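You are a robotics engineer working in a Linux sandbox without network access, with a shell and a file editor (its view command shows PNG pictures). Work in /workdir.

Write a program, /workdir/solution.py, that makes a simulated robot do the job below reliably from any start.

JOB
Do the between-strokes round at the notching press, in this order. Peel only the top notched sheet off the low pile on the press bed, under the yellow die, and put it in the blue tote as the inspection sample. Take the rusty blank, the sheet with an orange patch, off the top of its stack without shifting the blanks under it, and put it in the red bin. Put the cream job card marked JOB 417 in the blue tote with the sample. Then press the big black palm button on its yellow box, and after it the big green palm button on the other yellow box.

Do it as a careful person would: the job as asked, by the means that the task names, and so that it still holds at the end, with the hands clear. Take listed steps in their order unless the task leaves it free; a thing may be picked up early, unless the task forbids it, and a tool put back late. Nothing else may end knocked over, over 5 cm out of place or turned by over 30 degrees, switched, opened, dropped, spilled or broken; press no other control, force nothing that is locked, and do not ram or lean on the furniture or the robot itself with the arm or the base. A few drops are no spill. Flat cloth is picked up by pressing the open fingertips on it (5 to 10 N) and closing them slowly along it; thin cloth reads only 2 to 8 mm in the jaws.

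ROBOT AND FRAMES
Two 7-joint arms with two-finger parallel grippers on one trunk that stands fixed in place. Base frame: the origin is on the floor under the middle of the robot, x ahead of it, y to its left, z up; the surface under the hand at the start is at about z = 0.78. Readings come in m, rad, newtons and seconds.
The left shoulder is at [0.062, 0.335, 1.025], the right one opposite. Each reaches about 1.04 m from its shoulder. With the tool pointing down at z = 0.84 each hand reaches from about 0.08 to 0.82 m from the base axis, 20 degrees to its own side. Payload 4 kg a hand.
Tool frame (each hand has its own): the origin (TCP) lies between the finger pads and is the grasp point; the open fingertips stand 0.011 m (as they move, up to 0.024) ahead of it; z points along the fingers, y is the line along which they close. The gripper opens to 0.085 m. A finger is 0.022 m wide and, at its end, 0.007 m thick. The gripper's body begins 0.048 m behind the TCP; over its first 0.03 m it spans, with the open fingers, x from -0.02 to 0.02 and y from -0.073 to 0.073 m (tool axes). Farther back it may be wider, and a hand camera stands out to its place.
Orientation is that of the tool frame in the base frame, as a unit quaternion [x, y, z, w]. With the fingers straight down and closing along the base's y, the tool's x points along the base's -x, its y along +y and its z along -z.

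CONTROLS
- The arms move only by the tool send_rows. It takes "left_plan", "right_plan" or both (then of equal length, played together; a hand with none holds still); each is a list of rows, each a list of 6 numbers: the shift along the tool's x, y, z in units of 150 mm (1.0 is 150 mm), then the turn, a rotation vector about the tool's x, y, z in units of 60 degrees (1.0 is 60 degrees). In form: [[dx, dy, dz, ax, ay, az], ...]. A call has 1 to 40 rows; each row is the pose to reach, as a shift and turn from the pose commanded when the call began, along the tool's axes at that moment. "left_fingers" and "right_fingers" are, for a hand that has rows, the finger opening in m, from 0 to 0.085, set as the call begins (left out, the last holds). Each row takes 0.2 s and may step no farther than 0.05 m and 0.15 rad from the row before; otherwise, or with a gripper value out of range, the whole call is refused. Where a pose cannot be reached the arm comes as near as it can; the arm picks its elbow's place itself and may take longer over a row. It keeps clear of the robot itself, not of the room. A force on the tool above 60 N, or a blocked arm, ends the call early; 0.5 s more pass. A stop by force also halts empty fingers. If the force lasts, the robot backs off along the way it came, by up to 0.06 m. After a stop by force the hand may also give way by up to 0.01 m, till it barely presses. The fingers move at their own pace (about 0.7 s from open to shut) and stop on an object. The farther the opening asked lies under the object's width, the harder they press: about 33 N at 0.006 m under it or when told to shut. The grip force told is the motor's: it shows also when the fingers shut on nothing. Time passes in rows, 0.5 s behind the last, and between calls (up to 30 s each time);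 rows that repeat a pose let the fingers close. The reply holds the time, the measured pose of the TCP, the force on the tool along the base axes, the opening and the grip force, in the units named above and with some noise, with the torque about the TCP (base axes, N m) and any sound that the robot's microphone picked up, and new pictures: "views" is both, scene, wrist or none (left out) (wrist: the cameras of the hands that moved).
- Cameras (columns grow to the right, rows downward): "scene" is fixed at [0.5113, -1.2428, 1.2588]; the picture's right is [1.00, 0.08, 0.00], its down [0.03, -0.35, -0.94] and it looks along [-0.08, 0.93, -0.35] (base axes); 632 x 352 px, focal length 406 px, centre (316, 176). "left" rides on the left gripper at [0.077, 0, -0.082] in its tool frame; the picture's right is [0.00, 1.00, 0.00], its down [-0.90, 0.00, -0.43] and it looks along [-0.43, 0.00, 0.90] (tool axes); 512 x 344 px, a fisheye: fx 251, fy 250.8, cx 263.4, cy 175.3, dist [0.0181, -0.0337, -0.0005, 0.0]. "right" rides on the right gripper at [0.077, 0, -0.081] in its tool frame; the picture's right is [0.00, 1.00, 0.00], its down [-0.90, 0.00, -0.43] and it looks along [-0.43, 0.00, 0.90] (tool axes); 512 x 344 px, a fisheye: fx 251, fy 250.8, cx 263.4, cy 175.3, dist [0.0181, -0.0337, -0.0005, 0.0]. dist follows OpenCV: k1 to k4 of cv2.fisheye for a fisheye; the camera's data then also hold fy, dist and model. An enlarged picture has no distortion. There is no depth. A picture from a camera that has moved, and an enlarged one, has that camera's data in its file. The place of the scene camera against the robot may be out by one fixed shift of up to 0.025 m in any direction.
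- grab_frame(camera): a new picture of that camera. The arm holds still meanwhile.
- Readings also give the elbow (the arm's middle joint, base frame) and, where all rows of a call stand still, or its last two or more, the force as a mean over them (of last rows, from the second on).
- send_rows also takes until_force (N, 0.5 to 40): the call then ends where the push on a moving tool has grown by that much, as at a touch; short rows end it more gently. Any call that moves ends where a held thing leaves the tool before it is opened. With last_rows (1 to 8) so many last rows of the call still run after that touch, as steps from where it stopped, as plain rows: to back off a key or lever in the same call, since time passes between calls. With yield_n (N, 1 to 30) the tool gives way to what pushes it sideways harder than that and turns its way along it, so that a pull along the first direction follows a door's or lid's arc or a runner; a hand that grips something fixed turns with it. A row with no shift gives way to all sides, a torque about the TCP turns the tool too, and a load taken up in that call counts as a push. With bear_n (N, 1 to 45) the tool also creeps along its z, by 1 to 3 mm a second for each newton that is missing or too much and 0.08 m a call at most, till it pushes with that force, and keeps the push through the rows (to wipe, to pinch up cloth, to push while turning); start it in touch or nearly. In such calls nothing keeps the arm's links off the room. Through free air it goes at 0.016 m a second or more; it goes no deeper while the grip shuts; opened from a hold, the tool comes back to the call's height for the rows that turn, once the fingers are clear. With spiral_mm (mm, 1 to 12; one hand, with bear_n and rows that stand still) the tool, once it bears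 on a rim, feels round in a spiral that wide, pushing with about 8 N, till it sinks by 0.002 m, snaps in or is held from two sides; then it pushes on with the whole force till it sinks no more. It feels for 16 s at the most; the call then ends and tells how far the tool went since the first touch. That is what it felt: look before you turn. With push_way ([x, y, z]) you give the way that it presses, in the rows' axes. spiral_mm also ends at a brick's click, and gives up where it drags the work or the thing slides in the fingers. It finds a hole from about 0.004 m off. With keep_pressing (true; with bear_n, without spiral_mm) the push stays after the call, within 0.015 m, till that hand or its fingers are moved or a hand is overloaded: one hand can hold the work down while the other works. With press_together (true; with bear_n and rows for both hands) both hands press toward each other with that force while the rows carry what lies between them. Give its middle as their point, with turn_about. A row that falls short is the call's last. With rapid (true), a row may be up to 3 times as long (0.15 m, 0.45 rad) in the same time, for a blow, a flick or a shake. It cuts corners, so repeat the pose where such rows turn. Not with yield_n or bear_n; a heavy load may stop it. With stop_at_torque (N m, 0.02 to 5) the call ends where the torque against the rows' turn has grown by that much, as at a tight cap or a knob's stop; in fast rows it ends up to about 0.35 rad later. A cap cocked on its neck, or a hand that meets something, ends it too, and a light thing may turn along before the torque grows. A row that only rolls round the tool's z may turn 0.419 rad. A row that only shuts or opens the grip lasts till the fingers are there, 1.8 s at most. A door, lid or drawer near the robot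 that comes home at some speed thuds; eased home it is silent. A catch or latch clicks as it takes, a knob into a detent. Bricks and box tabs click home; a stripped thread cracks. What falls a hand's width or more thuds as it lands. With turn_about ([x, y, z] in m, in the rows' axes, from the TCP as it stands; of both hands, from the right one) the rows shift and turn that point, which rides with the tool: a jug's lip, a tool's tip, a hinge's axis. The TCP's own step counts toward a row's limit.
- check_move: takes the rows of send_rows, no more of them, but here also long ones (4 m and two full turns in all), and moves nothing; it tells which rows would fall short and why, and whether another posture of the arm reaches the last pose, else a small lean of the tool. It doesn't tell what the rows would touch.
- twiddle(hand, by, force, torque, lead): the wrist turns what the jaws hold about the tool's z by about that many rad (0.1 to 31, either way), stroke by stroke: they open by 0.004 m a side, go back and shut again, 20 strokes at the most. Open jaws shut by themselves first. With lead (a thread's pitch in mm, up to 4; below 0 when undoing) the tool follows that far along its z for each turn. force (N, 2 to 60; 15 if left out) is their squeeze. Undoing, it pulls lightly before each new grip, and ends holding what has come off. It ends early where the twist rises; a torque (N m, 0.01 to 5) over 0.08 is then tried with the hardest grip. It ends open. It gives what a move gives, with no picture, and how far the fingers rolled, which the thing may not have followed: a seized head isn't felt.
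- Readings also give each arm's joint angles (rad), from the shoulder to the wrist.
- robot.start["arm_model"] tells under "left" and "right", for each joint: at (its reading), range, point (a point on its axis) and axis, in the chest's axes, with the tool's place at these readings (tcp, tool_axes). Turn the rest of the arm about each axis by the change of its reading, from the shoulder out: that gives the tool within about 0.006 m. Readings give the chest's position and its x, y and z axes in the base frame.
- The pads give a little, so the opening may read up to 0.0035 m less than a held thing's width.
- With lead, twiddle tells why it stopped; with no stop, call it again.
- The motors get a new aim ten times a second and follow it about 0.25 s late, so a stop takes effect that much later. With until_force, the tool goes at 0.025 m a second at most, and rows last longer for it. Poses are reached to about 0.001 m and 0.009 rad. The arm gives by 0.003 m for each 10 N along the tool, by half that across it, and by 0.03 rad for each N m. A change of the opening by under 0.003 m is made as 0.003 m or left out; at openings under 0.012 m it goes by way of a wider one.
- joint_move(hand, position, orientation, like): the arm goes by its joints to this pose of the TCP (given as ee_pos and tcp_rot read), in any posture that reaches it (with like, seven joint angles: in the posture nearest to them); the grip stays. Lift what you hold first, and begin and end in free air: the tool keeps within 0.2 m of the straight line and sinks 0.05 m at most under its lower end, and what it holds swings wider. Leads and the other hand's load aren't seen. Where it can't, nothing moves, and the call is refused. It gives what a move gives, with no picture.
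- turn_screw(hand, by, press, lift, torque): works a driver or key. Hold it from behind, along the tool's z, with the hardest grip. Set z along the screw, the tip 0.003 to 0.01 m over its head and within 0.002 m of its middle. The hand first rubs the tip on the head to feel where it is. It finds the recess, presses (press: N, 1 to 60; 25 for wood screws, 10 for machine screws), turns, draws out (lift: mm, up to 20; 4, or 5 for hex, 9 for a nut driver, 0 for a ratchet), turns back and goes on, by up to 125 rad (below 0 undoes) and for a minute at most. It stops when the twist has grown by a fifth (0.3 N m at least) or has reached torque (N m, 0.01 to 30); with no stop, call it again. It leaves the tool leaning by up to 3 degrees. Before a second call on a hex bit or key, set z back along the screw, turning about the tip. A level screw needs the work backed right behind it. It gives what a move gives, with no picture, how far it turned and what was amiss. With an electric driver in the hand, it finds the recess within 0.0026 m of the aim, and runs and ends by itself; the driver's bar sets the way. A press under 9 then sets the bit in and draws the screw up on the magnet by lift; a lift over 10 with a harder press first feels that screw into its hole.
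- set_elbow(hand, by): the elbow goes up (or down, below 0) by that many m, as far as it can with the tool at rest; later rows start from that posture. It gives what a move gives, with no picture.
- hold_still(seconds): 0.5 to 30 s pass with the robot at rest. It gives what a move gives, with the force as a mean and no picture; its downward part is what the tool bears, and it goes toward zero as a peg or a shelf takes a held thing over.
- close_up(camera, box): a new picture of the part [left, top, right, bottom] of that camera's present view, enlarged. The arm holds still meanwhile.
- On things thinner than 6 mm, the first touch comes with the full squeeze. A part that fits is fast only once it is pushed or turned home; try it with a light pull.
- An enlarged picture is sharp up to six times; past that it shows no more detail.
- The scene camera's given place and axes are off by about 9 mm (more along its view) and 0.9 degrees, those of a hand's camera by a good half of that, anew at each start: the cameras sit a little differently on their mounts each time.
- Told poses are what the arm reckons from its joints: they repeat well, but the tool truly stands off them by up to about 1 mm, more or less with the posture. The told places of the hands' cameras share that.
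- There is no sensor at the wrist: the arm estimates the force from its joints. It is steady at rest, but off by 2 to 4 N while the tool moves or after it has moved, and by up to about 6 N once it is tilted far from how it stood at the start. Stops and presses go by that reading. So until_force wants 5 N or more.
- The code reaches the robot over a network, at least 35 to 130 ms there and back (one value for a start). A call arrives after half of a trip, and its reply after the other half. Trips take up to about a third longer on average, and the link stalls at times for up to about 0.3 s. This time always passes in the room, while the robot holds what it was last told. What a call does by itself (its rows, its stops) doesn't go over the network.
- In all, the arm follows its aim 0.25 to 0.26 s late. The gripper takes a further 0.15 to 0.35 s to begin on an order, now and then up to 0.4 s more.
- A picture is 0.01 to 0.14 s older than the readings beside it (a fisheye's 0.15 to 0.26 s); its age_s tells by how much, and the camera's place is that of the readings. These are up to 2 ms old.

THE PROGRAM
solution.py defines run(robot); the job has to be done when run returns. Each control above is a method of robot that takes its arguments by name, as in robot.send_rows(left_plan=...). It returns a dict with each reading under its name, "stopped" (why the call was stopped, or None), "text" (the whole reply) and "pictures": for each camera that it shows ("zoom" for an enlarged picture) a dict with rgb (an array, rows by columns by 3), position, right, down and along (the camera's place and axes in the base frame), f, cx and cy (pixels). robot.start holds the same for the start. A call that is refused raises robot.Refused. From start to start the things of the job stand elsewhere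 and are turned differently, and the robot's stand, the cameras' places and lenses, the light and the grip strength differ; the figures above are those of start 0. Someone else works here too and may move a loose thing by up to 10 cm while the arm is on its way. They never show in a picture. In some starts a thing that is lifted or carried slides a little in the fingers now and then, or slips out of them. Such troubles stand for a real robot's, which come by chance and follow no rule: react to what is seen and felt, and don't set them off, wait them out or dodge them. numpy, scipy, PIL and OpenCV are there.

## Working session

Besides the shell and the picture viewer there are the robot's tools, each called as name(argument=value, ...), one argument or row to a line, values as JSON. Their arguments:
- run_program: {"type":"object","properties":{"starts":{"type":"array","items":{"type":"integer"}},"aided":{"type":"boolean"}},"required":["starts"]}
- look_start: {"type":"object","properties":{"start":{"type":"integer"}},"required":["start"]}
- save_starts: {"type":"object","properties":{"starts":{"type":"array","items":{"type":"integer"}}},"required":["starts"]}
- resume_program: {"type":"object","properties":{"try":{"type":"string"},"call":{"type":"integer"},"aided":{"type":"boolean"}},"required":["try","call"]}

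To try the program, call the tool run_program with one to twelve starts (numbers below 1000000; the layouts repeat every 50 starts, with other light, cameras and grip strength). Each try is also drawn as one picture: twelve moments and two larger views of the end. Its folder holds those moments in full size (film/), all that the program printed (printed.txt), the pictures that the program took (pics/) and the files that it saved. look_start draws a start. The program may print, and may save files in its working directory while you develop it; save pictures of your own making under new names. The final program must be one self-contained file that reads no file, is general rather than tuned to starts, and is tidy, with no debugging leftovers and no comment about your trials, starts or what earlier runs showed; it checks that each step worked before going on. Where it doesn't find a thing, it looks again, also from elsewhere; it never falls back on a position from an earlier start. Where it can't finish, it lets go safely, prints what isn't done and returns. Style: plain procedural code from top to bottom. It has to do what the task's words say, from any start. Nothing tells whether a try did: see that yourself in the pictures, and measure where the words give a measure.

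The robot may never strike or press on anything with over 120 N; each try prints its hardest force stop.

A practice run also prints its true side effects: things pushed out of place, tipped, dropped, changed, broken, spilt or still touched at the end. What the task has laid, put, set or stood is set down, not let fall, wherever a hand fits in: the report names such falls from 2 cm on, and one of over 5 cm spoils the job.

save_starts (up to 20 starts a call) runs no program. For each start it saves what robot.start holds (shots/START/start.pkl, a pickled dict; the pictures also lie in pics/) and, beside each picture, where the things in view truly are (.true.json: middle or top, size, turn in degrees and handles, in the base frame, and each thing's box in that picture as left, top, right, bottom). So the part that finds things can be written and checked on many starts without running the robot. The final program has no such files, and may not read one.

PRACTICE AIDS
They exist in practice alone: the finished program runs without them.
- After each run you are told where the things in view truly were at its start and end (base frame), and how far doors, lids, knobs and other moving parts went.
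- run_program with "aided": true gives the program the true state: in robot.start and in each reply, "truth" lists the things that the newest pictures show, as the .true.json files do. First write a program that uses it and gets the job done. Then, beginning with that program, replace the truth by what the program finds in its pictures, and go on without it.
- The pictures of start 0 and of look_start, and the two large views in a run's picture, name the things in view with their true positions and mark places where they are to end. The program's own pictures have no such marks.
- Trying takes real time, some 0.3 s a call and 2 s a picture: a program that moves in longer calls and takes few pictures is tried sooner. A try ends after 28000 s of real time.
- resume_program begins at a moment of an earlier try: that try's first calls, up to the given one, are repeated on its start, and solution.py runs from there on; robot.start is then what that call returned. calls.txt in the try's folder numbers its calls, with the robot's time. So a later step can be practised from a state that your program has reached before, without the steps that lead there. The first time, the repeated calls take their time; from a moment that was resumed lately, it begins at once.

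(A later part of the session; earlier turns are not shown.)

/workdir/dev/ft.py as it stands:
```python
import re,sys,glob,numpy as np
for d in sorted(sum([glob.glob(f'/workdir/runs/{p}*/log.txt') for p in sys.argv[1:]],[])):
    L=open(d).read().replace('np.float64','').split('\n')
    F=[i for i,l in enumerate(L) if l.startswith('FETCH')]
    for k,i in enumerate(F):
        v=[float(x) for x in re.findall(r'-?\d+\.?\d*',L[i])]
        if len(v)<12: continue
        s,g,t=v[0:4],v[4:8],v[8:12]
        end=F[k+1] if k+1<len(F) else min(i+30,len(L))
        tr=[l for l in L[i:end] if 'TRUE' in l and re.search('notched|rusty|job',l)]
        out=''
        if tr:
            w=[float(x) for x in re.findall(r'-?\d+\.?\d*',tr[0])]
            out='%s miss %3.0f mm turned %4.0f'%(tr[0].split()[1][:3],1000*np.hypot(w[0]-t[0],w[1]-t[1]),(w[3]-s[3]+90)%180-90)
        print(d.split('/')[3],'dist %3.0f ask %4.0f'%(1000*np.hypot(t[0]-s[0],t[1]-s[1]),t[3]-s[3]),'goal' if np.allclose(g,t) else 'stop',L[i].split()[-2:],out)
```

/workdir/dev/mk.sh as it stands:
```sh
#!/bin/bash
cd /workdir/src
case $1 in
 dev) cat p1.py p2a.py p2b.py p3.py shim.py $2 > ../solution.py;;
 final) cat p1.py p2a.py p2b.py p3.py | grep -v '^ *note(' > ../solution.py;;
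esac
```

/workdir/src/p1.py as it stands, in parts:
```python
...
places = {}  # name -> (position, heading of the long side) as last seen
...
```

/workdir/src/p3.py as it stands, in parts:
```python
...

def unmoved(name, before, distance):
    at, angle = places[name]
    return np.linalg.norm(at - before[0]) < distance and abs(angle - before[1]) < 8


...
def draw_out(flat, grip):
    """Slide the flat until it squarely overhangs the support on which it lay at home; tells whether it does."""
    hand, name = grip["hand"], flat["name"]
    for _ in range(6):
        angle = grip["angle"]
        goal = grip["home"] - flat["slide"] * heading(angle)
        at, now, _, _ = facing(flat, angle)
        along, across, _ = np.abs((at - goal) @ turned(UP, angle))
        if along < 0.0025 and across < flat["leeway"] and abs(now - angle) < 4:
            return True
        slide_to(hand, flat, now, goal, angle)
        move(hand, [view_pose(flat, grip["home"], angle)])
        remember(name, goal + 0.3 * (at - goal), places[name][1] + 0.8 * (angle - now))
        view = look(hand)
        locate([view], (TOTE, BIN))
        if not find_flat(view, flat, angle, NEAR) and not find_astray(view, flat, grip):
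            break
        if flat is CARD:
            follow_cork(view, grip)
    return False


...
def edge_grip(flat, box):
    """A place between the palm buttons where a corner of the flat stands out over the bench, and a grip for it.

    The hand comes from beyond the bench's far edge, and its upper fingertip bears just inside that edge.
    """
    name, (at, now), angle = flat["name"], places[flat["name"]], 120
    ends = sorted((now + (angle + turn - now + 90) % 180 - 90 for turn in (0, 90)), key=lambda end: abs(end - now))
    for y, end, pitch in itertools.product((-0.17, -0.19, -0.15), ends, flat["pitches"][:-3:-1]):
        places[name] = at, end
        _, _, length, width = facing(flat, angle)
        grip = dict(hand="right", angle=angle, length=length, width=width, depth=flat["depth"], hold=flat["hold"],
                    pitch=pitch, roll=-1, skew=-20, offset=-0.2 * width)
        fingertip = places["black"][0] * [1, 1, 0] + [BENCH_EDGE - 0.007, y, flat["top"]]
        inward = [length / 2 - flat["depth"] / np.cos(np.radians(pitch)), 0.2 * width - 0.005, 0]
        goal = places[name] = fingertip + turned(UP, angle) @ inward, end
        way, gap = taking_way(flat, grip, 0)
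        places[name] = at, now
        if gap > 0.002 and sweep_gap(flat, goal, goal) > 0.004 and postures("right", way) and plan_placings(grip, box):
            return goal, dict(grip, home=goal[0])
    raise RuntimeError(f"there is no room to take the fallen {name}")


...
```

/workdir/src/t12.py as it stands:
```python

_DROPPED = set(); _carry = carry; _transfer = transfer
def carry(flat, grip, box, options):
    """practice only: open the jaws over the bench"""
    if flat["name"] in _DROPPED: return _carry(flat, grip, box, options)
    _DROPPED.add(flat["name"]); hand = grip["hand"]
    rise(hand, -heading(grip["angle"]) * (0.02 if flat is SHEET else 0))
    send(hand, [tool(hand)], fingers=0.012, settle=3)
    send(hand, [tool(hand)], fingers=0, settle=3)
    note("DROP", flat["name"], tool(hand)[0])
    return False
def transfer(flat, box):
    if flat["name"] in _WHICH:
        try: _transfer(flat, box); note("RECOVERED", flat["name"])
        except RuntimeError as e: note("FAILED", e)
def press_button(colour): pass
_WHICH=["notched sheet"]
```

```bash
cd /workdir; python - <<'E'
import re
p='src/p3.py'; s=open(p).read()
s=s.replace('''def unmoved(name, before, distance):
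    at, angle = places[name]
    return np.linalg.norm(at - before[0]) < distance and abs(angle - before[1]) < 8
''','''def lies_near(name, place, distance, turn=8):
    at, angle = places[name]
    return np.linalg.norm(at - place[0]) < distance and abs(angle - place[1]) < turn
''')
s=s.replace('''    for _ in range(6):
        if unmoved(name, goal, 0.02):
            return grip''','''    for _ in range(14):
        if lies_near(name, goal, 0.02, 4):
            return grip''')
s=s.replace('unmoved(','lies_near(')
open(p,'w').write(s)
E
grep -n "lies_near\|unmoved" src/*.py; dev/mk.sh dev t12.py
```

```text
src/p3.py:100:def lies_near(name, place, distance, turn=8):
src/p3.py:131:        if not lies_near(name, planned, 0.03) or gap < 0.001:
src/p3.py:308:        if lies_near(name, goal, 0.02, 4):
src/p3.py:373:        if lies_near(name, planned, 0.02):
```

run_program(
  starts=[347,335,348,320,322,326],
  aided=true,
)

```text
start 347: the program ran to its end; ended at 777 s after 333 calls; force stops 0; side effects: notched was dropped, not set down; notched sheet was let fall 29 cm into its place; picture: runs/073_start347/film.png
truly, at the start (base frame, m): notched sheet middle [0.819, -0.153, 0.787], turned -77.0 degrees; dispatch tote middle [0.343, -0.564, 0.84], turned 153.0 degrees; rusty blank middle [0.702, 0.284, 0.88], turned -90.0 degrees; reject bin middle [0.29, 0.22, 0.842], turned -166.0 degrees; job card middle [0.3, -0.162, 0.811], turned -90.0 degrees; black palm button middle [0.535, 0.03, 0.849], slid to -0.0 (shut 0.0, open 0.006); green palm button middle [0.535, -0.35, 0.849], slid to -0.0 (shut 0.0, open 0.006); counter reset button middle [0.515, 0.205, 0.852], slid to -0.0 (shut 0.0, open 0.005); mode selector middle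 [0.53, 0.3, 0.854], turned to 0.0 degrees (shut 0.0, open 60.0); sanding block middle [0.3, -0.162, 0.795], turned -90.0 degrees; stop button middle [0.52, 0.365, 0.852], slid to -0.0 (shut 0.0, open 0.005)
truly, at the end (base frame, m): notched sheet middle [0.557, -0.121, 0.78], turned -146.0 degrees; dispatch tote middle [0.343, -0.564, 0.84], turned 153.0 degrees; rusty blank middle [0.702, 0.284, 0.88], turned -90.0 degrees; reject bin middle [0.29, 0.22, 0.842], turned -166.0 degrees; job card middle [0.3, -0.162, 0.811], turned -90.0 degrees; black palm button middle [0.535, 0.03, 0.849], slid to -0.0 (shut 0.0, open 0.006); green palm button middle [0.535, -0.35, 0.849], slid to -0.0 (shut 0.0, open 0.006); notched sheet middle [0.807, -0.147, 0.781], turned -82.0 degrees; notched sheet middle [0.809, -0.148, 0.783], turned -81.0 degrees; notched sheet middle [0.812, -0.149, 0.784], turned -80.0 degrees; notched sheet middle [0.811, -0.146, 0.783], turned -82.0 degrees; notched sheet middle [0.811, -0.144, 0.782], turned -84.0 degrees; notched sheet middle [0.816, -0.149, 0.786], turned -79.0 degrees; notched sheet middle [0.814, -0.147, 0.785], turned -81.0 degrees; steel offcut middle [0.927, -0.356, 0.788], turned -90.0 degrees; shank nut middle [0.939, -0.199, 1.039], turned to 0.0 degrees (shut 0.0, open 360.0)
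truly, parts that move: black palm button slides from 0 (shut) to 6 (open) mm: -0 at the start, -0 to -0 on the way, -0 at the end; green palm button slides from 0 (shut) to 6 (open) mm: -0 at the start, -0 to -0 on the way, -0 at the end; counter reset button slides from 0 (shut) to 5 (open) mm: -0 at the start, -0 to -0 on the way, -0 at the end; mode selector turns from 0 (shut) to 60 (open) degrees: 0 at the start, 0 to 0 on the way, 0 at the end; stop button slides from 0 (shut) to 5 (open) mm: -0 at the start, -0 to -0 on the way, -0 at the end; start button slides from 0 (shut) to 5 (open) mm: -0 at the start, -0 to -0 on the way, -0 at the end; emergency stop knob slides from 0 (shut) to 8 (open) mm: 0 at the start, 0 to 0 on the way, 0 at the end; mains isolator turns from 0 (shut) to 90 (open) degrees: 90 at the start, 90 to 90 on the way, 90 at the end
The round is done.

start 335: the program ran to its end; ended at 478 s after 183 calls; force stops 0; side effects: notched was dropped, not set down; notched sheet was let fall 28 cm into its place; picture: runs/073_start335/film.png
truly, at the start (base frame, m): notched sheet middle [0.869, -0.003, 0.787], turned -77.0 degrees; dispatch tote middle [0.433, -0.445, 0.84], turned 63.0 degrees; rusty blank middle [0.752, 0.434, 0.88], turned -90.0 degrees; reject bin middle [0.385, 0.191, 0.842], turned -61.0 degrees; job card middle [0.35, -0.018, 0.811], turned -90.0 degrees; black palm button middle [0.585, 0.18, 0.849], slid to -0.0 (shut 0.0, open 0.006); green palm button middle [0.585, -0.2, 0.849], slid to -0.0 (shut 0.0, open 0.006)
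truly, at the end (base frame, m): notched sheet middle [0.529, 0.054, 0.806], turned -90.0 degrees; dispatch tote middle [0.433, -0.445, 0.84], turned 63.0 degrees; rusty blank middle [0.752, 0.434, 0.88], turned -90.0 degrees; reject bin middle [0.384, 0.194, 0.843], turned -60.0 degrees; job card middle [0.35, -0.018, 0.811], turned -90.0 degrees; black palm button middle [0.585, 0.18, 0.849], slid to -0.0 (shut 0.0, open 0.006); green palm button middle [0.585, -0.2, 0.849], slid to -0.0 (shut 0.0, open 0.006); big spanner middle [0.305, 0.874, 0.785], turned -88.0 degrees
truly, parts that move: black palm button slides from 0 (shut) to 6 (open) mm: -0 at the start, -0 to -0 on the way, -0 at the end; green palm button slides from 0 (shut) to 6 (open) mm: -0 at the start, -0 to -0 on the way, -0 at the end; counter reset button slides from 0 (shut) to 5 (open) mm: -0 at the start, -0 to -0 on the way, -0 at the end; mode selector turns from 0 (shut) to 60 (open) degrees: 0 at the start, 0 to 0 on the way, 0 at the end; stop button slides from 0 (shut) to 5 (open) mm: -0 at the start, -0 to -0 on the way, -0 at the end; start button slides from 0 (shut) to 5 (open) mm: -0 at the start, -0 to -0 on the way, -0 at the end; emergency stop knob slides from 0 (shut) to 8 (open) mm: 0 at the start, 0 to 0 on the way, 0 at the end; mains isolator turns from 0 (shut) to 90 (open) degrees: 90 at the start, 90 to 90 on the way, 90 at the end
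The round is done.

start 348: the program ran to its end; ended at 731 s after 284 calls; force stops 0; side effects: none; picture: runs/073_start348/film.png
truly, at the start (base frame, m): notched sheet middle [0.819, -0.203, 0.787], turned -77.0 degrees; dispatch tote middle [0.355, -0.646, 0.84], turned 7.0 degrees; rusty blank middle [0.702, 0.234, 0.88], turned -90.0 degrees; reject bin middle [0.332, -0.002, 0.842], turned -110.0 degrees; job card middle [0.3, -0.28, 0.811], turned -90.0 degrees; black palm button middle [0.535, -0.02, 0.849], slid to -0.0 (shut 0.0, open 0.006); green palm button middle [0.535, -0.4, 0.849], slid to -0.0 (shut 0.0, open 0.006); counter reset button middle [0.515, 0.155, 0.852], slid to -0.0 (shut 0.0, open 0.005); mode selector middle [0.53, 0.25, 0.854], turned to 0.0 degrees (shut 0.0, open 60.0); steel blank middle [0.702, 0.234, 0.879], turned -91.0 degrees; steel blank middle [0.703, 0.234, 0.877], turned -91.0 degrees; steel blank middle [0.701, 0.235, 0.875], turned -92.0 degrees; steel blank middle [0.702, 0.235, 0.876], turned -91.0 degrees; strapped blank bundle middle [0.703, 0.236, 0.859], turned -92.0 degrees; strapped blank bundle middle [0.703, 0.236, 0.828], turned -92.0 degrees; stop button middle [0.52, 0.315, 0.852], slid to -0.0 (shut 0.0, open 0.005)
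truly, at the end (base frame, m): notched sheet middle [0.369, -0.624, 0.784], turned -172.0 degrees; dispatch tote middle [0.355, -0.646, 0.84], turned 7.0 degrees; rusty blank middle [0.702, 0.234, 0.88], turned -90.0 degrees; reject bin middle [0.332, -0.002, 0.842], turned -110.0 degrees; job card middle [0.3, -0.28, 0.811], turned -90.0 degrees; black palm button middle [0.535, -0.02, 0.849], slid to -0.0 (shut 0.0, open 0.006); green palm button middle [0.535, -0.4, 0.849], slid to -0.0 (shut 0.0, open 0.006); big spanner middle [0.255, 0.674, 0.785], turned -88.0 degrees; marker pen middle [0.35, 0.65, 0.789], turned -82.0 degrees; mains isolator middle [0.43, -0.88, 0.863], turned to 90.0 degrees (shut 0.0, open 90.0)
truly, parts that move: black palm button slides from 0 (shut) to 6 (open) mm: -0 at the start, -0 to -0 on the way, -0 at the end; green palm button slides from 0 (shut) to 6 (open) mm: -0 at the start, -0 to -0 on the way, -0 at the end; counter reset button slides from 0 (shut) to 5 (open) mm: -0 at the start, -0 to -0 on the way, -0 at the end; mode selector turns from 0 (shut) to 60 (open) degrees: 0 at the start, 0 to 0 on the way, 0 at the end; stop button slides from 0 (shut) to 5 (open) mm: -0 at the start, -0 to -0 on the way, -0 at the end; start button slides from 0 (shut) to 5 (open) mm: -0 at the start, -0 to -0 on the way, -0 at the end; emergency stop knob slides from 0 (shut) to 8 (open) mm: 0 at the start, 0 to 0 on the way, 0 at the end; mains isolator turns from 0 (shut) to 90 (open) degrees: 90 at the start, 90 to 90 on the way, 90 at the end
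The round is done.

start 320: the program ran to its end; ended at 232 s after 101 calls; force stops 0; side effects: notched was dropped, not set down; notched sheet was let fall 28 cm into its place; picture: runs/073_start320/film.png
truly, at the start (base frame, m): notched sheet middle [0.919, -0.053, 0.787], turned -77.0 degrees; dispatch tote middle [0.432, -0.331, 0.84], turned -61.0 degrees; rusty blank middle [0.802, 0.384, 0.88], turned -90.0 degrees; reject bin middle [0.375, 0.369, 0.842], turned 4.0 degrees; job card middle [0.4, 0.136, 0.811], turned -90.0 degrees; black palm button middle [0.635, 0.13, 0.849], slid to -0.0 (shut 0.0, open 0.006); green palm button middle [0.635, -0.25, 0.849], slid to -0.0 (shut 0.0, open 0.006); sanding block middle [0.4, 0.136, 0.795], turned -90.0 degrees
truly, at the end (base frame, m): 
truly, parts that move: black palm button slides from 0 (shut) to 6 (open) mm: -0 at the start, -0 to -0 on the way, -0 at the end; green palm button slides from 0 (shut) to 6 (open) mm: -0 at the start, -0 to -0 on the way, -0 at the end; counter reset button slides from 0 (shut) to 5 (open) mm: -0 at the start, -0 to -0 on the way, -0 at the end; mode selector turns from 0 (shut) to 60 (open) degrees: 0 at the start, 0 to 0 on the way, 0 at the end; stop button slides from 0 (shut) to 5 (open) mm: -0 at the start, -0 to -0 on the way, -0 at the end; emergency stop knob slides from 0 (shut) to 8 (open) mm: 0 at the start, 0 to 0 on the way, 0 at the end; start button slides from 0 (shut) to 5 (open) mm: -0 at the start, -0 to -0 on the way, -0 at the end; mains isolator turns from 0 (shut) to 90 (open) degrees: 90 at the start, 90 to 90 on the way, 90 at the end
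The round is done.

start 322: the program ran to its end; ended at 448 s after 179 calls; force stops 0; side effects: none; picture: runs/073_start322/film.png
truly, at the start (base frame, m): notched sheet middle [0.819, -0.153, 0.787], turned -77.0 degrees; dispatch tote middle [0.387, -0.517, 0.84], turned -87.0 degrees; rusty blank middle [0.702, 0.284, 0.88], turned -90.0 degrees; reject bin middle [0.363, 0.11, 0.843], turned 42.0 degrees; job card middle [0.3, -0.267, 0.811], turned -90.0 degrees; black palm button middle [0.535, 0.03, 0.849], slid to -0.0 (shut 0.0, open 0.006); green palm button middle [0.535, -0.35, 0.849], slid to -0.0 (shut 0.0, open 0.006); counter reset button middle [0.515, 0.205, 0.852], slid to -0.0 (shut 0.0, open 0.005); sanding block middle [0.3, -0.267, 0.795], turned -90.0 degrees; mode selector middle [0.53, 0.3, 0.854], turned to 0.0 degrees (shut 0.0, open 60.0)
truly, at the end (base frame, m): notched sheet middle [0.404, -0.53, 0.784], turned 94.0 degrees; dispatch tote middle [0.387, -0.517, 0.84], turned -87.0 degrees; rusty blank middle [0.702, 0.284, 0.88], turned -90.0 degrees; reject bin middle [0.363, 0.11, 0.843], turned 42.0 degrees; job card middle [0.3, -0.267, 0.811], turned -90.0 degrees; black palm button middle [0.535, 0.03, 0.849], slid to -0.0 (shut 0.0, open 0.006); green palm button middle [0.535, -0.35, 0.849], slid to -0.0 (shut 0.0, open 0.006); big spanner middle [0.255, 0.724, 0.785], turned -88.0 degrees; marker pen middle [0.35, 0.7, 0.789], turned -82.0 degrees; mains isolator middle [0.43, -0.83, 0.863], turned to 90.0 degrees (shut 0.0, open 90.0)
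truly, parts that move: black palm button slides from 0 (shut) to 6 (open) mm: -0 at the start, -0 to -0 on the way, -0 at the end; green palm button slides from 0 (shut) to 6 (open) mm: -0 at the start, -0 to -0 on the way, -0 at the end; counter reset button slides from 0 (shut) to 5 (open) mm: -0 at the start, -0 to -0 on the way, -0 at the end; mode selector turns from 0 (shut) to 60 (open) degrees: 0 at the start, 0 to 0 on the way, 0 at the end; stop button slides from 0 (shut) to 5 (open) mm: -0 at the start, -0 to -0 on the way, -0 at the end; start button slides from 0 (shut) to 5 (open) mm: -0 at the start, -0 to -0 on the way, -0 at the end; emergency stop knob slides from 0 (shut) to 8 (open) mm: 0 at the start, 0 to 0 on the way, 0 at the end; mains isolator turns from 0 (shut) to 90 (open) degrees: 90 at the start, 90 to 90 on the way, 90 at the end
The round is done.

start 326: the program ran to its end; ended at 798 s after 281 calls; force stops 0; side effects: notched was dropped, not set down; notched sheet was let fall 30 cm into its place; picture: runs/073_start326/film.png
truly, at the start (base frame, m): notched sheet middle [0.819, -0.153, 0.787], turned -77.0 degrees; dispatch tote middle [0.368, -0.332, 0.84], turned 97.0 degrees; rusty blank middle [0.702, 0.284, 0.88], turned -90.0 degrees; reject bin middle [0.368, 0.278, 0.842], turned 7.0 degrees; job card middle [0.3, -0.011, 0.811], turned -90.0 degrees; black palm button middle [0.535, 0.03, 0.849], slid to -0.0 (shut 0.0, open 0.006); green palm button middle [0.535, -0.35, 0.849], slid to -0.0 (shut 0.0, open 0.006); counter reset button middle [0.515, 0.205, 0.852], slid to -0.0 (shut 0.0, open 0.005); sanding block middle [0.3, -0.011, 0.795], turned -90.0 degrees; mode selector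 middle [0.53, 0.3, 0.854], turned to 0.0 degrees (shut 0.0, open 60.0); stop button middle [0.52, 0.365, 0.852], slid to -0.0 (shut 0.0, open 0.005); start button middle [0.52, 0.415, 0.852], slid to -0.0 (shut 0.0, open 0.005)
truly, at the end (base frame, m): notched sheet middle [0.55, -0.133, 0.78], turned -123.0 degrees; dispatch tote middle [0.366, -0.333, 0.84], turned 98.0 degrees; rusty blank middle [0.702, 0.284, 0.88], turned -90.0 degrees; reject bin middle [0.368, 0.278, 0.842], turned 7.0 degrees; job card middle [0.3, -0.011, 0.811], turned -90.0 degrees; black palm button middle [0.535, 0.03, 0.849], slid to -0.0 (shut 0.0, open 0.006); green palm button middle [0.535, -0.35, 0.849], slid to -0.0 (shut 0.0, open 0.006); big spanner middle [0.255, 0.724, 0.785], turned -88.0 degrees; marker pen middle [0.35, 0.7, 0.789], turned -82.0 degrees; sanding block middle [0.3, -0.011, 0.795], turned -90.0 degrees; counter reset button middle [0.515, 0.205, 0.852], slid to -0.0 (shut 0.0, open 0.005)
truly, parts that move: black palm button slides from 0 (shut) to 6 (open) mm: -0 at the start, -0 to -0 on the way, -0 at the end; green palm button slides from 0 (shut) to 6 (open) mm: -0 at the start, -0 to -0 on the way, -0 at the end; counter reset button slides from 0 (shut) to 5 (open) mm: -0 at the start, -0 to -0 on the way, -0 at the end; mode selector turns from 0 (shut) to 60 (open) degrees: 0 at the start, 0 to 0 on the way, 0 at the end; stop button slides from 0 (shut) to 5 (open) mm: -0 at the start, -0 to -0 on the way, -0 at the end; start button slides from 0 (shut) to 5 (open) mm: -0 at the start, -0 to -0 on the way, -0 at the end; emergency stop knob slides from 0 (shut) to 8 (open) mm: 0 at the start, 0 to 0 on the way, 0 at the end; mains isolator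 turns from 0 (shut) to 90 (open) degrees: 90 at the start, 90 to 90 on the way, 90 at the end
The round is done.
```

```bash
cd /workdir; for s in 347 335 348 320 322 326; do echo == $s; grep -ah "FAILED\|RECOVERED\|DROP\|Stopped" runs/073_start$s/log.txt | cut -c1-260; done; python dev/ft.py 073
```

```text
== 347
DROP notched sheet [ 0.4502 -0.1726  1.1293]
FAILED the notched sheet slipped and could not be taken again
== 335
DROP notched sheet [ 0.451  -0.0228  1.1294]
FAILED the notched sheet was not found
== 348
DROP notched sheet [ 0.4514 -0.2234  1.1298]
RECOVERED notched sheet
== 320
DROP notched sheet [ 0.4498 -0.0722  1.1301]
FAILED there is no room to take the fallen notched sheet
== 322
DROP notched sheet [ 0.4507 -0.1735  1.1299]
RECOVERED notched sheet
== 326
DROP notched sheet [ 0.4499 -0.1725  1.1304]
FAILED the fallen notched sheet would not slide
073_start322 dist  72 ask  -30 stop ['right', '270'] 
073_start322 dist  85 ask  -42 goal ['right', '0'] not miss  11 mm turned  -25
073_start322 dist  13 ask   -9 stop ['right', '0'] not miss   2 mm turned   -7
073_start322 dist  22 ask  -12 goal ['right', '0'] not miss   2 mm turned   -8
073_start326 dist  99 ask    0 stop ['right', '270'] not miss  78 mm turned   -8
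073_start326 dist  64 ask  -30 stop ['right', '0'] not miss  52 mm turned   -2
073_start326 dist  55 ask  -28 stop ['right', '90'] 
073_start326 dist  55 ask  -24 stop ['right', '270'] not miss  16 mm turned  -11
073_start326 dist  88 ask  -36 stop ['right', '90'] not miss  44 mm turned  -10
073_start326 dist  23 ask  -14 stop ['right', '0'] 
073_start326 dist  24 ask  -14 stop ['right', '0'] 
073_start326 dist  23 ask  -14 stop ['right', '0'] 
073_start326 dist  23 ask  -14 stop ['right', '0'] 
073_start326 dist  24 ask  -14 stop ['right', '0'] 
073_start326 dist  23 ask  -14 stop ['right', '0'] 
073_start326 dist  23 ask  -14 stop ['right', '0'] 
073_start326 dist  23 ask  -14 stop ['right', '0'] 
073_start326 dist  23 ask  -14 stop ['right', '0'] 
073_start347 dist  63 ask  -28 stop ['right', '0'] 
073_start347 dist  51 ask  -24 stop ['right', '270'] not miss  12 mm turned  -11
073_start347 dist  81 ask  -36 goal ['right', '0'] not miss  19 mm turned  -17
073_start347 dist  17 ask   -9 stop ['right', '270'] not miss   7 mm turned   -2
073_start347 dist  26 ask  -15 goal ['right', '0'] not miss   5 mm turned   -6
073_start347 dist  17 ask    0 stop ['right', '0'] not miss   4 mm turned    0
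073_start347 dist  19 ask   -9 goal ['right', '0'] not miss   3 mm turned   -4
073_start347 dist  18 ask    0 stop ['right', '0'] not miss   6 mm turned   -1
073_start347 dist  16 ask   -6 goal ['right', '0'] not miss   4 mm turned   -3
073_start348 dist  69 ask  -34 stop ['right', '180'] not miss  22 mm turned   -9
073_start348 dist  52 ask    0 stop ['right', '180'] not miss   7 mm turned    0
073_start348 dist  65 ask  -30 stop ['right', '180'] not miss  12 mm turned  -13
073_start348 dist  30 ask    0 stop ['right', '0'] not miss   6 mm turned   -1
073_start348 dist  58 ask  -24 stop ['right', '0'] 
073_start348 dist  30 ask  -16 stop ['right', '270'] not miss   1 mm turned  -12
073_start348 dist  19 ask  -10 stop ['right', '270'] not miss   3 mm turned   -6
073_start348 dist  18 ask    0 stop ['right', '270'] not miss   1 mm turned    0
073_start348 dist  29 ask  -15 goal ['right', '0'] not miss   4 mm turned   -8
073_start348 dist  20 ask    0 stop ['right', '0'] not miss   4 mm turned    0
073_start348 dist  19 ask   -6 goal ['right', '0'] not miss   1 mm turned   -4
```

```bash
cd /workdir; awk '/FETCH/{n=NR} {a[NR]=$0} END{for(i=n;i<=NR;i++) print a[i]}' runs/073_start347/log.txt | grep -v "joint_move\|send<move" | cut -c1-190 | head -120
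```

```text
FETCH (array([ 0.5575, -0.1504,  0.782 ]), np.float64(36.0)) (array([ 0.5736, -0.1479,  0.782 ]), 30.0) (array([ 0.5736, -0.1479,  0.782 ]), 30.0) right 0
214 532.2 r send_rows  send<lower<touch [ 0.5641 -0.1458  0.7941] F [-1.5 -0.4  0.3] w 0.0851 0.3  the force on the tool change
215 533.3 r send_rows  send<slide_to<fetch [ 0.5643 -0.1456  0.7938] F [-0.4 -0.9  7.6] w 0.0857 0.4  
216 535.3 r send_rows  send<slide_to<fetch [ 0.5836 -0.1436  0.7937] F [-2.7  0.   7.9] w 0.0857 0.4  
217 536.3 r send_rows  send<slide_to<fetch [ 0.5829 -0.1437  0.8155] F [-0.1  0.3 -0.3] w 0.0851 0.0  
      ERR notched sheet [-242.4    1.1] 19.0
221 542.9 r grab_frame look<look_from<search [ 0.5232 -0.148   1.17  ] F [ 1.1 -0.7 -0.9] w 0.0851 0.0  
      TRUE notched sheet [0.57, -0.148, 0.78] -147.0 tilt 180
STRAY [4.3019 2.5188 4.2464 3.6762]
QUALITY notched sheet 0.87012225
      ERR notched sheet [-0.2 -0.2] 0.0
225 559.5 r grab_frame look<find_again<transfer [ 0.6267 -0.2407  0.892 ] F [-0.9 -0.3  0. ] w 0.0851 0.0  
      TRUE notched sheet [0.816, -0.149, 0.786] -79.0 tilt 0
      ERR notched sheet [-245.6    0.1] 22.0
EDGES [5.5765 5.4592 5.5901 5.7854]
      ERR notched sheet [-245.6    0.1] 22.0
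227 565.5 r send_rows  send<lower<touch [ 0.5667 -0.1421  0.7942] F [-0.8 -3.4  0.1] w 0.0851 0.2  the force on the tool change
228 566.7 r send_rows  send<slide_to<draw_out [ 0.5669 -0.142   0.7939] F [-2.2 -1.9  8.1] w 0.0857 0.2  
229 568.1 r send_rows  send<slide_to<draw_out [ 0.5728 -0.1409  0.7938] F [-2.6 -1.9  6. ] w 0.0857 0.9  
230 569.1 r send_rows  send<slide_to<draw_out [ 0.5719 -0.1407  0.8145] F [-1.   0.3 -0.1] w 0.0851 0.1  
      ERR notched sheet [-243.4    0.8] 19.6
233 571.8 r grab_frame look<draw_out<transfer [ 0.6273 -0.2405  0.8917] F [-0.8 -0.9 -1.9] w 0.0851 0.0  
EDGES [5.5588 5.4034 5.5114 5.6404]
      ERR notched sheet [-241.9    0.2] 21.6
236 582.1 r send_rows  send<lower<touch [ 0.6261 -0.167   0.7822] F [-1.   0.6  1.1] w 0.0464 0.6  the force on the tool change
237 583.3 r send_rows  send<pinch_up<transfer [ 0.6265 -0.1673  0.781 ] F [-1.1 -1.3 11.2] w 0.0484 4.9  
238 584.9 r send_rows  send<pinch_up<transfer [ 0.6271 -0.1664  0.7874] F [ 0.  -0.9 19.4] w 0.0324 26.3  
239 586.5 r send_rows  send<pinch_up<transfer [ 0.6243 -0.1667  0.8052] F [-1.5  0.7 -1.6] w 0.0 21.2  the held thing left the tool
240 588.4 r send_rows  send<pinch_up<transfer [ 0.6244 -0.1666  0.8053] F [-0.7  0.3  1.5] w 0.0461 0.0  
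241 591.0 r send_rows  send<pinch_up<transfer [ 0.6399 -0.1913  0.9132] F [ 0.8  0.2 -1.3] w 0.0461 0.1  
246 604.3 r grab_frame look<find_again<transfer [ 0.627  -0.2412  0.8916] F [-0.8 -0.8 -0.3] w 0.0851 0.0  
      ERR notched sheet [-258.9   23.2] 25.0
EDGES [5.001  0.     4.8737 5.4135]
      ERR notched sheet [-258.8   23.3] 24.0
248 610.3 r send_rows  send<lower<touch [ 0.5531 -0.119   0.7942] F [-1.  -0.1  1.6] w 0.0851 0.4  the force on the tool change
249 611.5 r send_rows  send<slide_to<draw_out [ 0.5533 -0.1188  0.7939] F [-0.9  0.1  5.9] w 0.0851 0.8  
250 614.0 r send_rows  send<slide_to<draw_out [ 0.5718 -0.1422  0.7937] F [-3.2  0.9  7. ] w 0.0857 0.9  
251 615.0 r send_rows  send<slide_to<draw_out [ 0.5715 -0.1441  0.8136] F [-0.6 -1.7  0.8] w 0.0851 0.0  
      ERR notched sheet [-247.3    7.7] 20.0
254 617.7 r grab_frame look<draw_out<transfer [ 0.6269 -0.2402  0.8921] F [ 0.   1.5 -0.2] w 0.0851 0.0  
EDGES [5.154  4.8132 5.1813 5.5305]
      ERR notched sheet [-245.2    4.9] 21.0
256 622.7 r send_rows  send<lower<touch [ 0.567  -0.1366  0.7941] F [-0.3 -1.4  2.1] w 0.0851 0.3  the force on the tool change
257 624.0 r send_rows  send<slide_to<draw_out [ 0.5672 -0.1362  0.7938] F [-0.8  0.9  7.4] w 0.0857 0.7  
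258 625.4 r send_rows  send<slide_to<draw_out [ 0.5716 -0.1419  0.7936] F [-1.   2.   6.4] w 0.0857 1.0  
259 626.4 r send_rows  send<slide_to<draw_out [ 0.5715 -0.1431  0.8149] F [ 1.5 -0.6 -0.1] w 0.0851 0.1  
      ERR notched sheet [-243.3    2.2] 19.4
262 629.0 r grab_frame look<draw_out<transfer [ 0.6278 -0.2407  0.8916] F [-0.2 -0.4 -1.1] w 0.0851 0.0  
EDGES [5.4975 4.9281 5.5209 5.4867]
      ERR notched sheet [-241.8    1.1] 20.4
265 639.4 r send_rows  send<lower<touch [ 0.6252 -0.1676  0.7825] F [-1.9  0.7  1.1] w 0.0464 0.5  the force on the tool change
266 640.5 r send_rows  send<pinch_up<transfer [ 0.6263 -0.1676  0.7812] F [-2.8 -0.6 14.1] w 0.0484 5.9  
267 642.1 r send_rows  send<pinch_up<transfer [ 0.6273 -0.1671  0.7874] F [-3.1 -0.3 20.5] w 0.032 23.9  
268 643.9 r send_rows  send<pinch_up<transfer [ 0.6286 -0.1696  0.8003] F [0.5 1.3 0.2] w 0.0 21.0  the held thing left the tool
269 645.8 r send_rows  send<pinch_up<transfer [ 0.6281 -0.1697  0.7995] F [0.4 0.8 0.2] w 0.0464 0.0  
270 648.6 r send_rows  send<pinch_up<transfer [ 0.6393 -0.1913  0.914 ] F [ 0.8  0.2 -1.6] w 0.0464 0.0  
275 661.6 r grab_frame look<find_again<transfer [ 0.6271 -0.2406  0.8922] F [-0.2 -0.3  0.1] w 0.0851 0.1  
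      ERR notched sheet [-258.1   23.5] 25.0
EDGES [5.3279 0.1372 5.2035 5.7702]
      ERR notched sheet [-258.1   23.5] 24.0
277 667.8 r send_rows  send<lower<touch [ 0.5538 -0.119   0.794 ] F [-1.1  0.4  0.9] w 0.0851 0.0  the force on the tool change
278 669.0 r send_rows  send<slide_to<draw_out [ 0.554  -0.1189  0.7937] F [-0.9  1.3  6.1] w 0.0857 0.1  
279 671.5 r send_rows  send<slide_to<draw_out [ 0.5711 -0.1415  0.7938] F [-0.8  2.6  6.1] w 0.0857 0.7  
280 672.5 r send_rows  send<slide_to<draw_out [ 0.5711 -0.1436  0.8144] F [ 0.5  0.2 -1.2] w 0.0851 0.0  
      ERR notched sheet [-247.1    7.8] 20.0
283 675.2 r grab_frame look<draw_out<transfer [ 0.6274 -0.2407  0.892 ] F [-1.3  0.2 -0.3] w 0.0851 0.0  
EDGES [5.2467 4.9647 5.1467 5.3263]
      ERR notched sheet [-245.2    6.8] 22.0
285 680.4 r send_rows  send<lower<touch [ 0.5671 -0.1352  0.7941] F [1.3 0.4 0.3] w 0.0851 0.0  the force on the tool change
286 681.6 r send_rows  send<slide_to<draw_out [ 0.5674 -0.135   0.7939] F [-0.1  0.6  8.2] w 0.0857 0.2  
287 683.2 r send_rows  send<slide_to<draw_out [ 0.5712 -0.1422  0.7938] F [-2.   2.7  6.8] w 0.0857 0.3  
288 684.2 r send_rows  send<slide_to<draw_out [ 0.5712 -0.1435  0.8147] F [-0.7  0.6  0.7] w 0.0851 0.1  
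      ERR notched sheet [-243.3    2.8] 19.6
291 686.9 r grab_frame look<draw_out<transfer [ 0.6277 -0.2407  0.8922] F [-0.7  0.  -0.1] w 0.0851 0.1  
EDGES [5.2744 5.1865 5.3429 5.404 ]
      ERR notched sheet [-243.4    2.6] 20.6
294 696.9 r send_rows  send<lower<touch [ 0.6243 -0.1666  0.7823] F [-1.1 -0.2  2. ] w 0.0468 0.7  the force on the tool change
295 698.1 r send_rows  send<pinch_up<transfer [ 0.6249 -0.1666  0.7813] F [-1.4 -1.6 12.2] w 0.0484 5.2  
296 699.7 r send_rows  send<pinch_up<transfer [ 0.6252 -0.1655  0.7873] F [-2.3 -0.6 22.5] w 0.0317 24.3  
297 701.4 r send_rows  send<pinch_up<transfer [ 0.626  -0.1671  0.8027] F [-3.7  0.5  8.5] w 0.0 20.5  the held thing left the tool
298 703.8 r send_rows  send<pinch_up<transfer [ 0.6263 -0.1673  0.8023] F [-0.8  0.8 -0.8] w 0.0464 0.0  
299 706.6 r send_rows  send<pinch_up<transfer [ 0.6386 -0.1909  0.91  ] F [-1.1  1.7 -0.9] w 0.0464 0.0  
304 719.6 r grab_frame look<find_again<transfer [ 0.6268 -0.2409  0.8922] F [ 1.2 -0.4  0.7] w 0.0851 0.1  
      ERR notched sheet [-258.2   24.3] 25.0
EDGES [5.152  0.034  5.0725 5.5897]
      ERR notched sheet [-258.3   24.4] 25.0
306 725.7 r send_rows  send<lower<touch [ 0.5541 -0.118   0.7943] F [1.1 1.4 0.8] w 0.0851 0.1  the force on the tool change
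307 726.9 r send_rows  send<slide_to<draw_out [ 0.5539 -0.1181  0.7939] F [0.5 0.3 6.6] w 0.0857 0.4  
308 729.4 r send_rows  send<slide_to<draw_out [ 0.5724 -0.1414  0.7938] F [-0.9 -0.9  8.8] w 0.0857 0.1  
309 730.4 r send_rows  send<slide_to<draw_out [ 0.571  -0.1443  0.8152] F [-0.1  0.  -1. ] w 0.0851 0.1  
      ERR notched sheet [-247.2    8.1] 20.2
312 733.1 r grab_frame look<draw_out<transfer [ 0.6274 -0.2394  0.8917] F [-0.6 -0.3  1.2] w 0.0851 0.0  
EDGES [5.6749 5.1333 5.4942 5.8409]
      ERR notched sheet [-244.1    5.5] 22.2
314 738.0 r send_rows  send<lower<touch [ 0.568 -0.137  0.794] F [-0.3 -1.1  1.2] w 0.0851 0.1  the force on the tool change
315 739.2 r send_rows  send<slide_to<draw_out [ 0.5684 -0.1369  0.7937] F [-1.5  0.3  7.1] w 0.0857 0.4  
316 740.6 r send_rows  send<slide_to<draw_out [ 0.5716 -0.1426  0.7937] F [0.  2.1 8.8] w 0.0857 0.0  
317 741.5 r send_rows  send<slide_to<draw_out [ 0.5703 -0.1441  0.8144] F [ 0.  -0.5  0.2] w 0.0851 0.1  
      ERR notched sheet [-242.9    2.4] 19.6
320 744.2 r grab_frame look<draw_out<transfer [ 0.627  -0.2411  0.8917] F [-0.1  0.7  0.4] w 0.0851 0.0  
EDGES [5.4825 5.0223 5.2173 5.7618]
      ERR notched sheet [-242.1    1.9] 20.6
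323 754.5 r send_rows  send<lower<touch [ 0.6255 -0.1669  0.7824] F [0.  0.2 1.5] w 0.0464 0.9  the force on the tool change
324 755.7 r send_rows  send<pinch_up<transfer [ 0.6263 -0.1667  0.7811] F [-1.3 -1.8 11.6] w 0.0484 5.5  
325 757.5 r send_rows  send<pinch_up<transfer [ 0.6267 -0.1653  0.7872] F [-3.3 -1.4 21.1] w 0.032 25.8  
326 758.9 r send_rows  send<pinch_up<transfer [ 0.6234 -0.1656  0.803 ] F [-0.3 -1.1 -1. ] w 0.0 19.2  the held thing left the tool
327 760.9 r send_rows  send<pinch_up<transfer [ 0.6231 -0.166   0.803 ] F [-0.8  1.7  0.6] w 0.0464 0.1  
328 763.5 r send_rows  send<pinch_up<transfer [ 0.6401 -0.1903  0.9141] F [-0.3  0.4 -1.8] w 0.0464 0.0  
333 776.5 r grab_frame look<find_again<transfer [ 0.6271 -0.2412  0.8921] F [-0.2 -0.4 -0.6] w 0.0851 0.1  
      ERR notched sheet [-259.3   27.4] 22.0
EDGES [5.0921 0.     4.8616 5.5625]
      ERR notched sheet [-259.3   27.4] 23.0
FAILED the notched sheet slipped and could not be taken again
```

View /workdir/runs/073_start347/film.png

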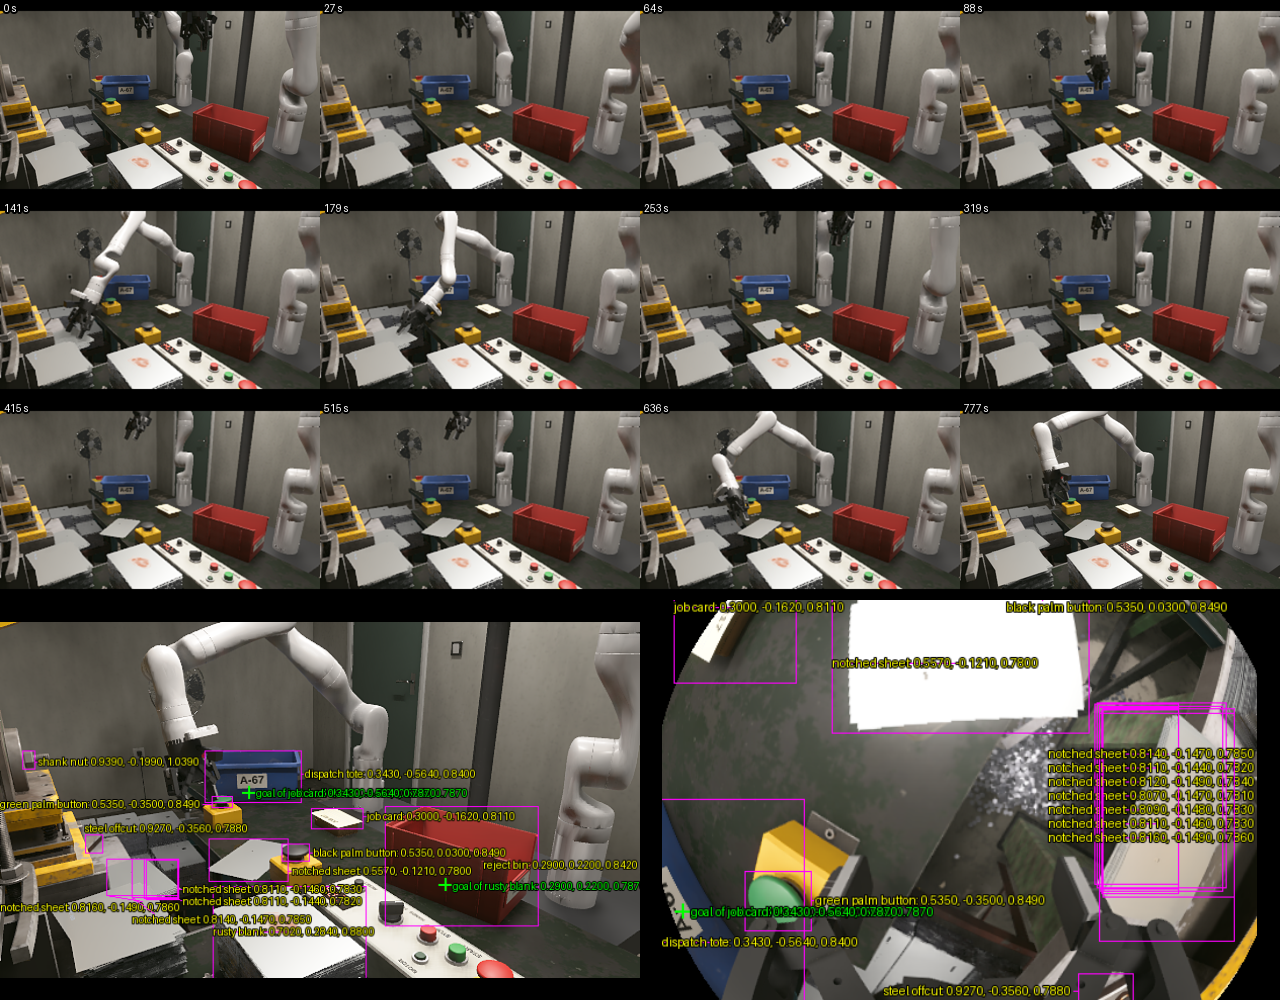

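```bash
cd /workdir; for r in 072_start313 072_start337 073_start348 073_start322; do echo == $r; grep -a "pinch_up<transfer\|lower<touch.*w 0.04" runs/$r/log.txt | grep -v "move<" | cut -c1-170; done; echo; grep -l "FETCH" runs/*/log.txt
```

```text
== 072_start313
 74 173.9 r send_rows  send<pinch_up<transfer [ 0.7889 -0.1738  0.7867] F [-0.7 -0.1  8.1] w 0.0372 3.4  
 75 175.7 r send_rows  send<pinch_up<transfer [ 0.7922 -0.173   0.7965] F [-2.8 -0.1 11.4] w 0.0244 36.1  
 76 179.7 r send_rows  send<pinch_up<transfer [ 0.8109 -0.1747  0.8581] F [-5.1 -5.1 -1.1] w 0.0064 39.1  
 77 182.9 r send_rows  send<pinch_up<transfer [ 0.796  -0.1689  0.8247] F [-1.8 -1.2 12.8] w 0.0104 39.0  
 78 184.9 r send_rows  send<pinch_up<transfer [ 0.7909 -0.168   0.8072] F [-1.   0.  -0.6] w 0.0356 0.1  
 79 187.5 r send_rows  send<pinch_up<transfer [ 0.756  -0.1814  0.912 ] F [-0.6 -0.4 -1.6] w 0.0356 0.0  
 96 223.6 r send_rows  send<pinch_up<transfer [ 0.7854 -0.1771  0.7855] F [-0.5  0.6  6.8] w 0.0368 3.2  
 97 225.2 r send_rows  send<pinch_up<transfer [ 0.7877 -0.177   0.7934] F [-2.8 -0.7 10.2] w 0.022 39.1  
 98 229.3 r send_rows  send<pinch_up<transfer [ 0.8091 -0.1705  0.8596] F [-2.  -0.7 -0.3] w 0.0008 31.7  
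201 487.2 r send_rows  send<lower<touch [ 0.6793 -0.1666  0.784 ] F [-0.5 -0.1  0.6] w 0.0464 0.3  the force on the tool change
202 488.4 r send_rows  send<pinch_up<transfer [ 0.6797 -0.1666  0.7829] F [-1.1 -2.3 10.8] w 0.0472 3.8  
203 490.1 r send_rows  send<pinch_up<transfer [ 0.6799 -0.1647  0.7882] F [-1.1 -2.  16.6] w 0.032 39.3  
204 494.1 r send_rows  send<pinch_up<transfer [ 0.6597 -0.1378  0.8666] F [-0.1 -1.4 -2. ] w 0.0008 31.1  
== 072_start337
 66 161.2 r send_rows  send<pinch_up<transfer [ 0.7313 -0.1745  0.7862] F [-0.7 -1.7 12.9] w 0.0376 3.4  
 67 163.0 r send_rows  send<pinch_up<transfer [ 0.7335 -0.1742  0.7914] F [-0.1 -0.1 16.7] w 0.0244 23.9  
 68 166.9 r send_rows  send<pinch_up<transfer [ 0.7543 -0.169   0.858 ] F [-0.7 -1.1  4.8] w 0.0008 16.6  
170 443.1 r send_rows  send<lower<touch [ 0.6295 -0.166   0.7835] F [-0.7  1.2  4.4] w 0.0468 0.3  the force on the tool change
171 444.2 r send_rows  send<pinch_up<transfer [ 0.6296 -0.1666  0.782 ] F [-2.  -0.6 14.6] w 0.0484 5.1  
172 446.0 r send_rows  send<pinch_up<transfer [ 0.6282 -0.1643  0.7871] F [-6.  -1.4 23.7] w 0.0343 24.5  
173 450.0 r send_rows  send<pinch_up<transfer [ 0.6096 -0.1384  0.8666] F [-0.6 -0.2  0.9] w 0.0008 17.2  
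== 073_start348
 86 191.6 r send_rows  send<pinch_up<transfer [ 0.7334 -0.2242  0.785 ] F [-0.1 -0.8 11.3] w 0.0377 4.2  
 87 193.2 r send_rows  send<pinch_up<transfer [ 0.7358 -0.2235  0.7902] F [ 0.3 -1.  14.5] w 0.0245 23.3  
 88 197.2 r send_rows  send<pinch_up<transfer [ 0.7561 -0.2188  0.8576] F [ 0.8 -0.2 -1.8] w 0.0007 16.0  
269 698.5 r send_rows  send<lower<touch [ 0.628  -0.2168  0.7827] F [0.8 0.5 2.3] w 0.0462 0.4  the force on the tool change
270 699.7 r send_rows  send<pinch_up<transfer [ 0.6285 -0.2169  0.7811] F [-1.1 -1.6 13.2] w 0.049 5.3  
271 701.3 r send_rows  send<pinch_up<transfer [ 0.6281 -0.2145  0.7866] F [-0.5 -0.8 20.4] w 0.0347 22.8  
272 705.3 r send_rows  send<pinch_up<transfer [ 0.6096 -0.1875  0.8666] F [ 1.2 -1.  -1.9] w 0.0007 15.7  
== 073_start322
 74 169.5 r send_rows  send<pinch_up<transfer [ 0.7348 -0.1733  0.7848] F [-1.4 -3.  10.3] w 0.0369 4.3  
 75 171.2 r send_rows  send<pinch_up<transfer [ 0.7374 -0.173   0.7911] F [-2.  -3.4 12.6] w 0.0243 36.7  
 76 175.2 r send_rows  send<pinch_up<transfer [ 0.7587 -0.1689  0.8568] F [-1.3 -1.5 -2.2] w 0.0008 30.8  
161 404.8 r send_rows  send<lower<touch [ 0.6329 -0.1675  0.7822] F [-0.2 -2.1  2.2] w 0.0464 0.6  the force on the tool change
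162 406.0 r send_rows  send<pinch_up<transfer [ 0.6336 -0.1676  0.7812] F [-1.6 -2.9 13. ] w 0.0475 6.0  
163 407.6 r send_rows  send<pinch_up<transfer [ 0.6333 -0.1661  0.786 ] F [-2.7 -2.7 21. ] w 0.0327 37.6  
164 411.5 r send_rows  send<pinch_up<transfer [ 0.6141 -0.1394  0.8667] F [ 0.5 -1.5 -0.6] w 0.0008 30.1  

runs/056_start247/log.txt
runs/057_start247/log.txt
runs/058_start247/log.txt
runs/058_start251/log.txt
runs/058_start252/log.txt
runs/058_start253/log.txt
runs/058_start255/log.txt
runs/065_start303/log.txt
runs/070_start1047/log.txt
runs/072_start313/log.txt
runs/072_start335/log.txt
runs/072_start337/log.txt
runs/072_start347/log.txt
runs/072_start348/log.txt
runs/073_start322/log.txt
runs/073_start326/log.txt
runs/073_start347/log.txt
runs/073_start348/log.txt
```

```bash
cd /workdir; python - <<'E'
p='src/p3.py'; s=open(p).read()
s=s.replace('''    for y, end, pitch in itertools.product((-0.17, -0.19, -0.15), ends, flat["pitches"][:-3:-1]):''','''    for end, pitch, y in itertools.product(ends, flat["pitches"][-2:], (-0.17, -0.19, -0.15)):''')
open(p,'w').write(s)
E
dev/mk.sh dev; cat dev/pe.sh; cat dev/lg.sh
```

```text
#!/bin/bash
# perception lines of a run
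grep -E "^(MOUNT|QUALITY|EDGES|IN BOX|GRIP|PUT|FAILED|TROUBLE)|ERR|REFUSED|TRUE" /workdir/runs/$1/log.txt | sed 's/np.float64//g; s/\(\.[0-9][0-9][0-9]\)[0-9]*/\1/g; s/  */ /g; s/\[ /[/g' | awk '/^(QUALITY|EDGES)/{printf "%s", $0; next} {print}' | sed "s/QUALITY/Q/g; s/ERR [a-z ]*/ERR /; s/'//g" | cut -c1-170
#!/bin/bash
# usage: lg.sh run from to
sed -n "${2:-1},${3:-999}p" /workdir/runs/$1/log.txt | sed 's/send_rows  send</ /; s/grab_frame/PIC/; s/joint_move swing</J /; s/stopped in row.*force on.*/FORCE/; s/np.float64//g; s/  */ /g; s/\[ /[/g' | cut -c1-190
```

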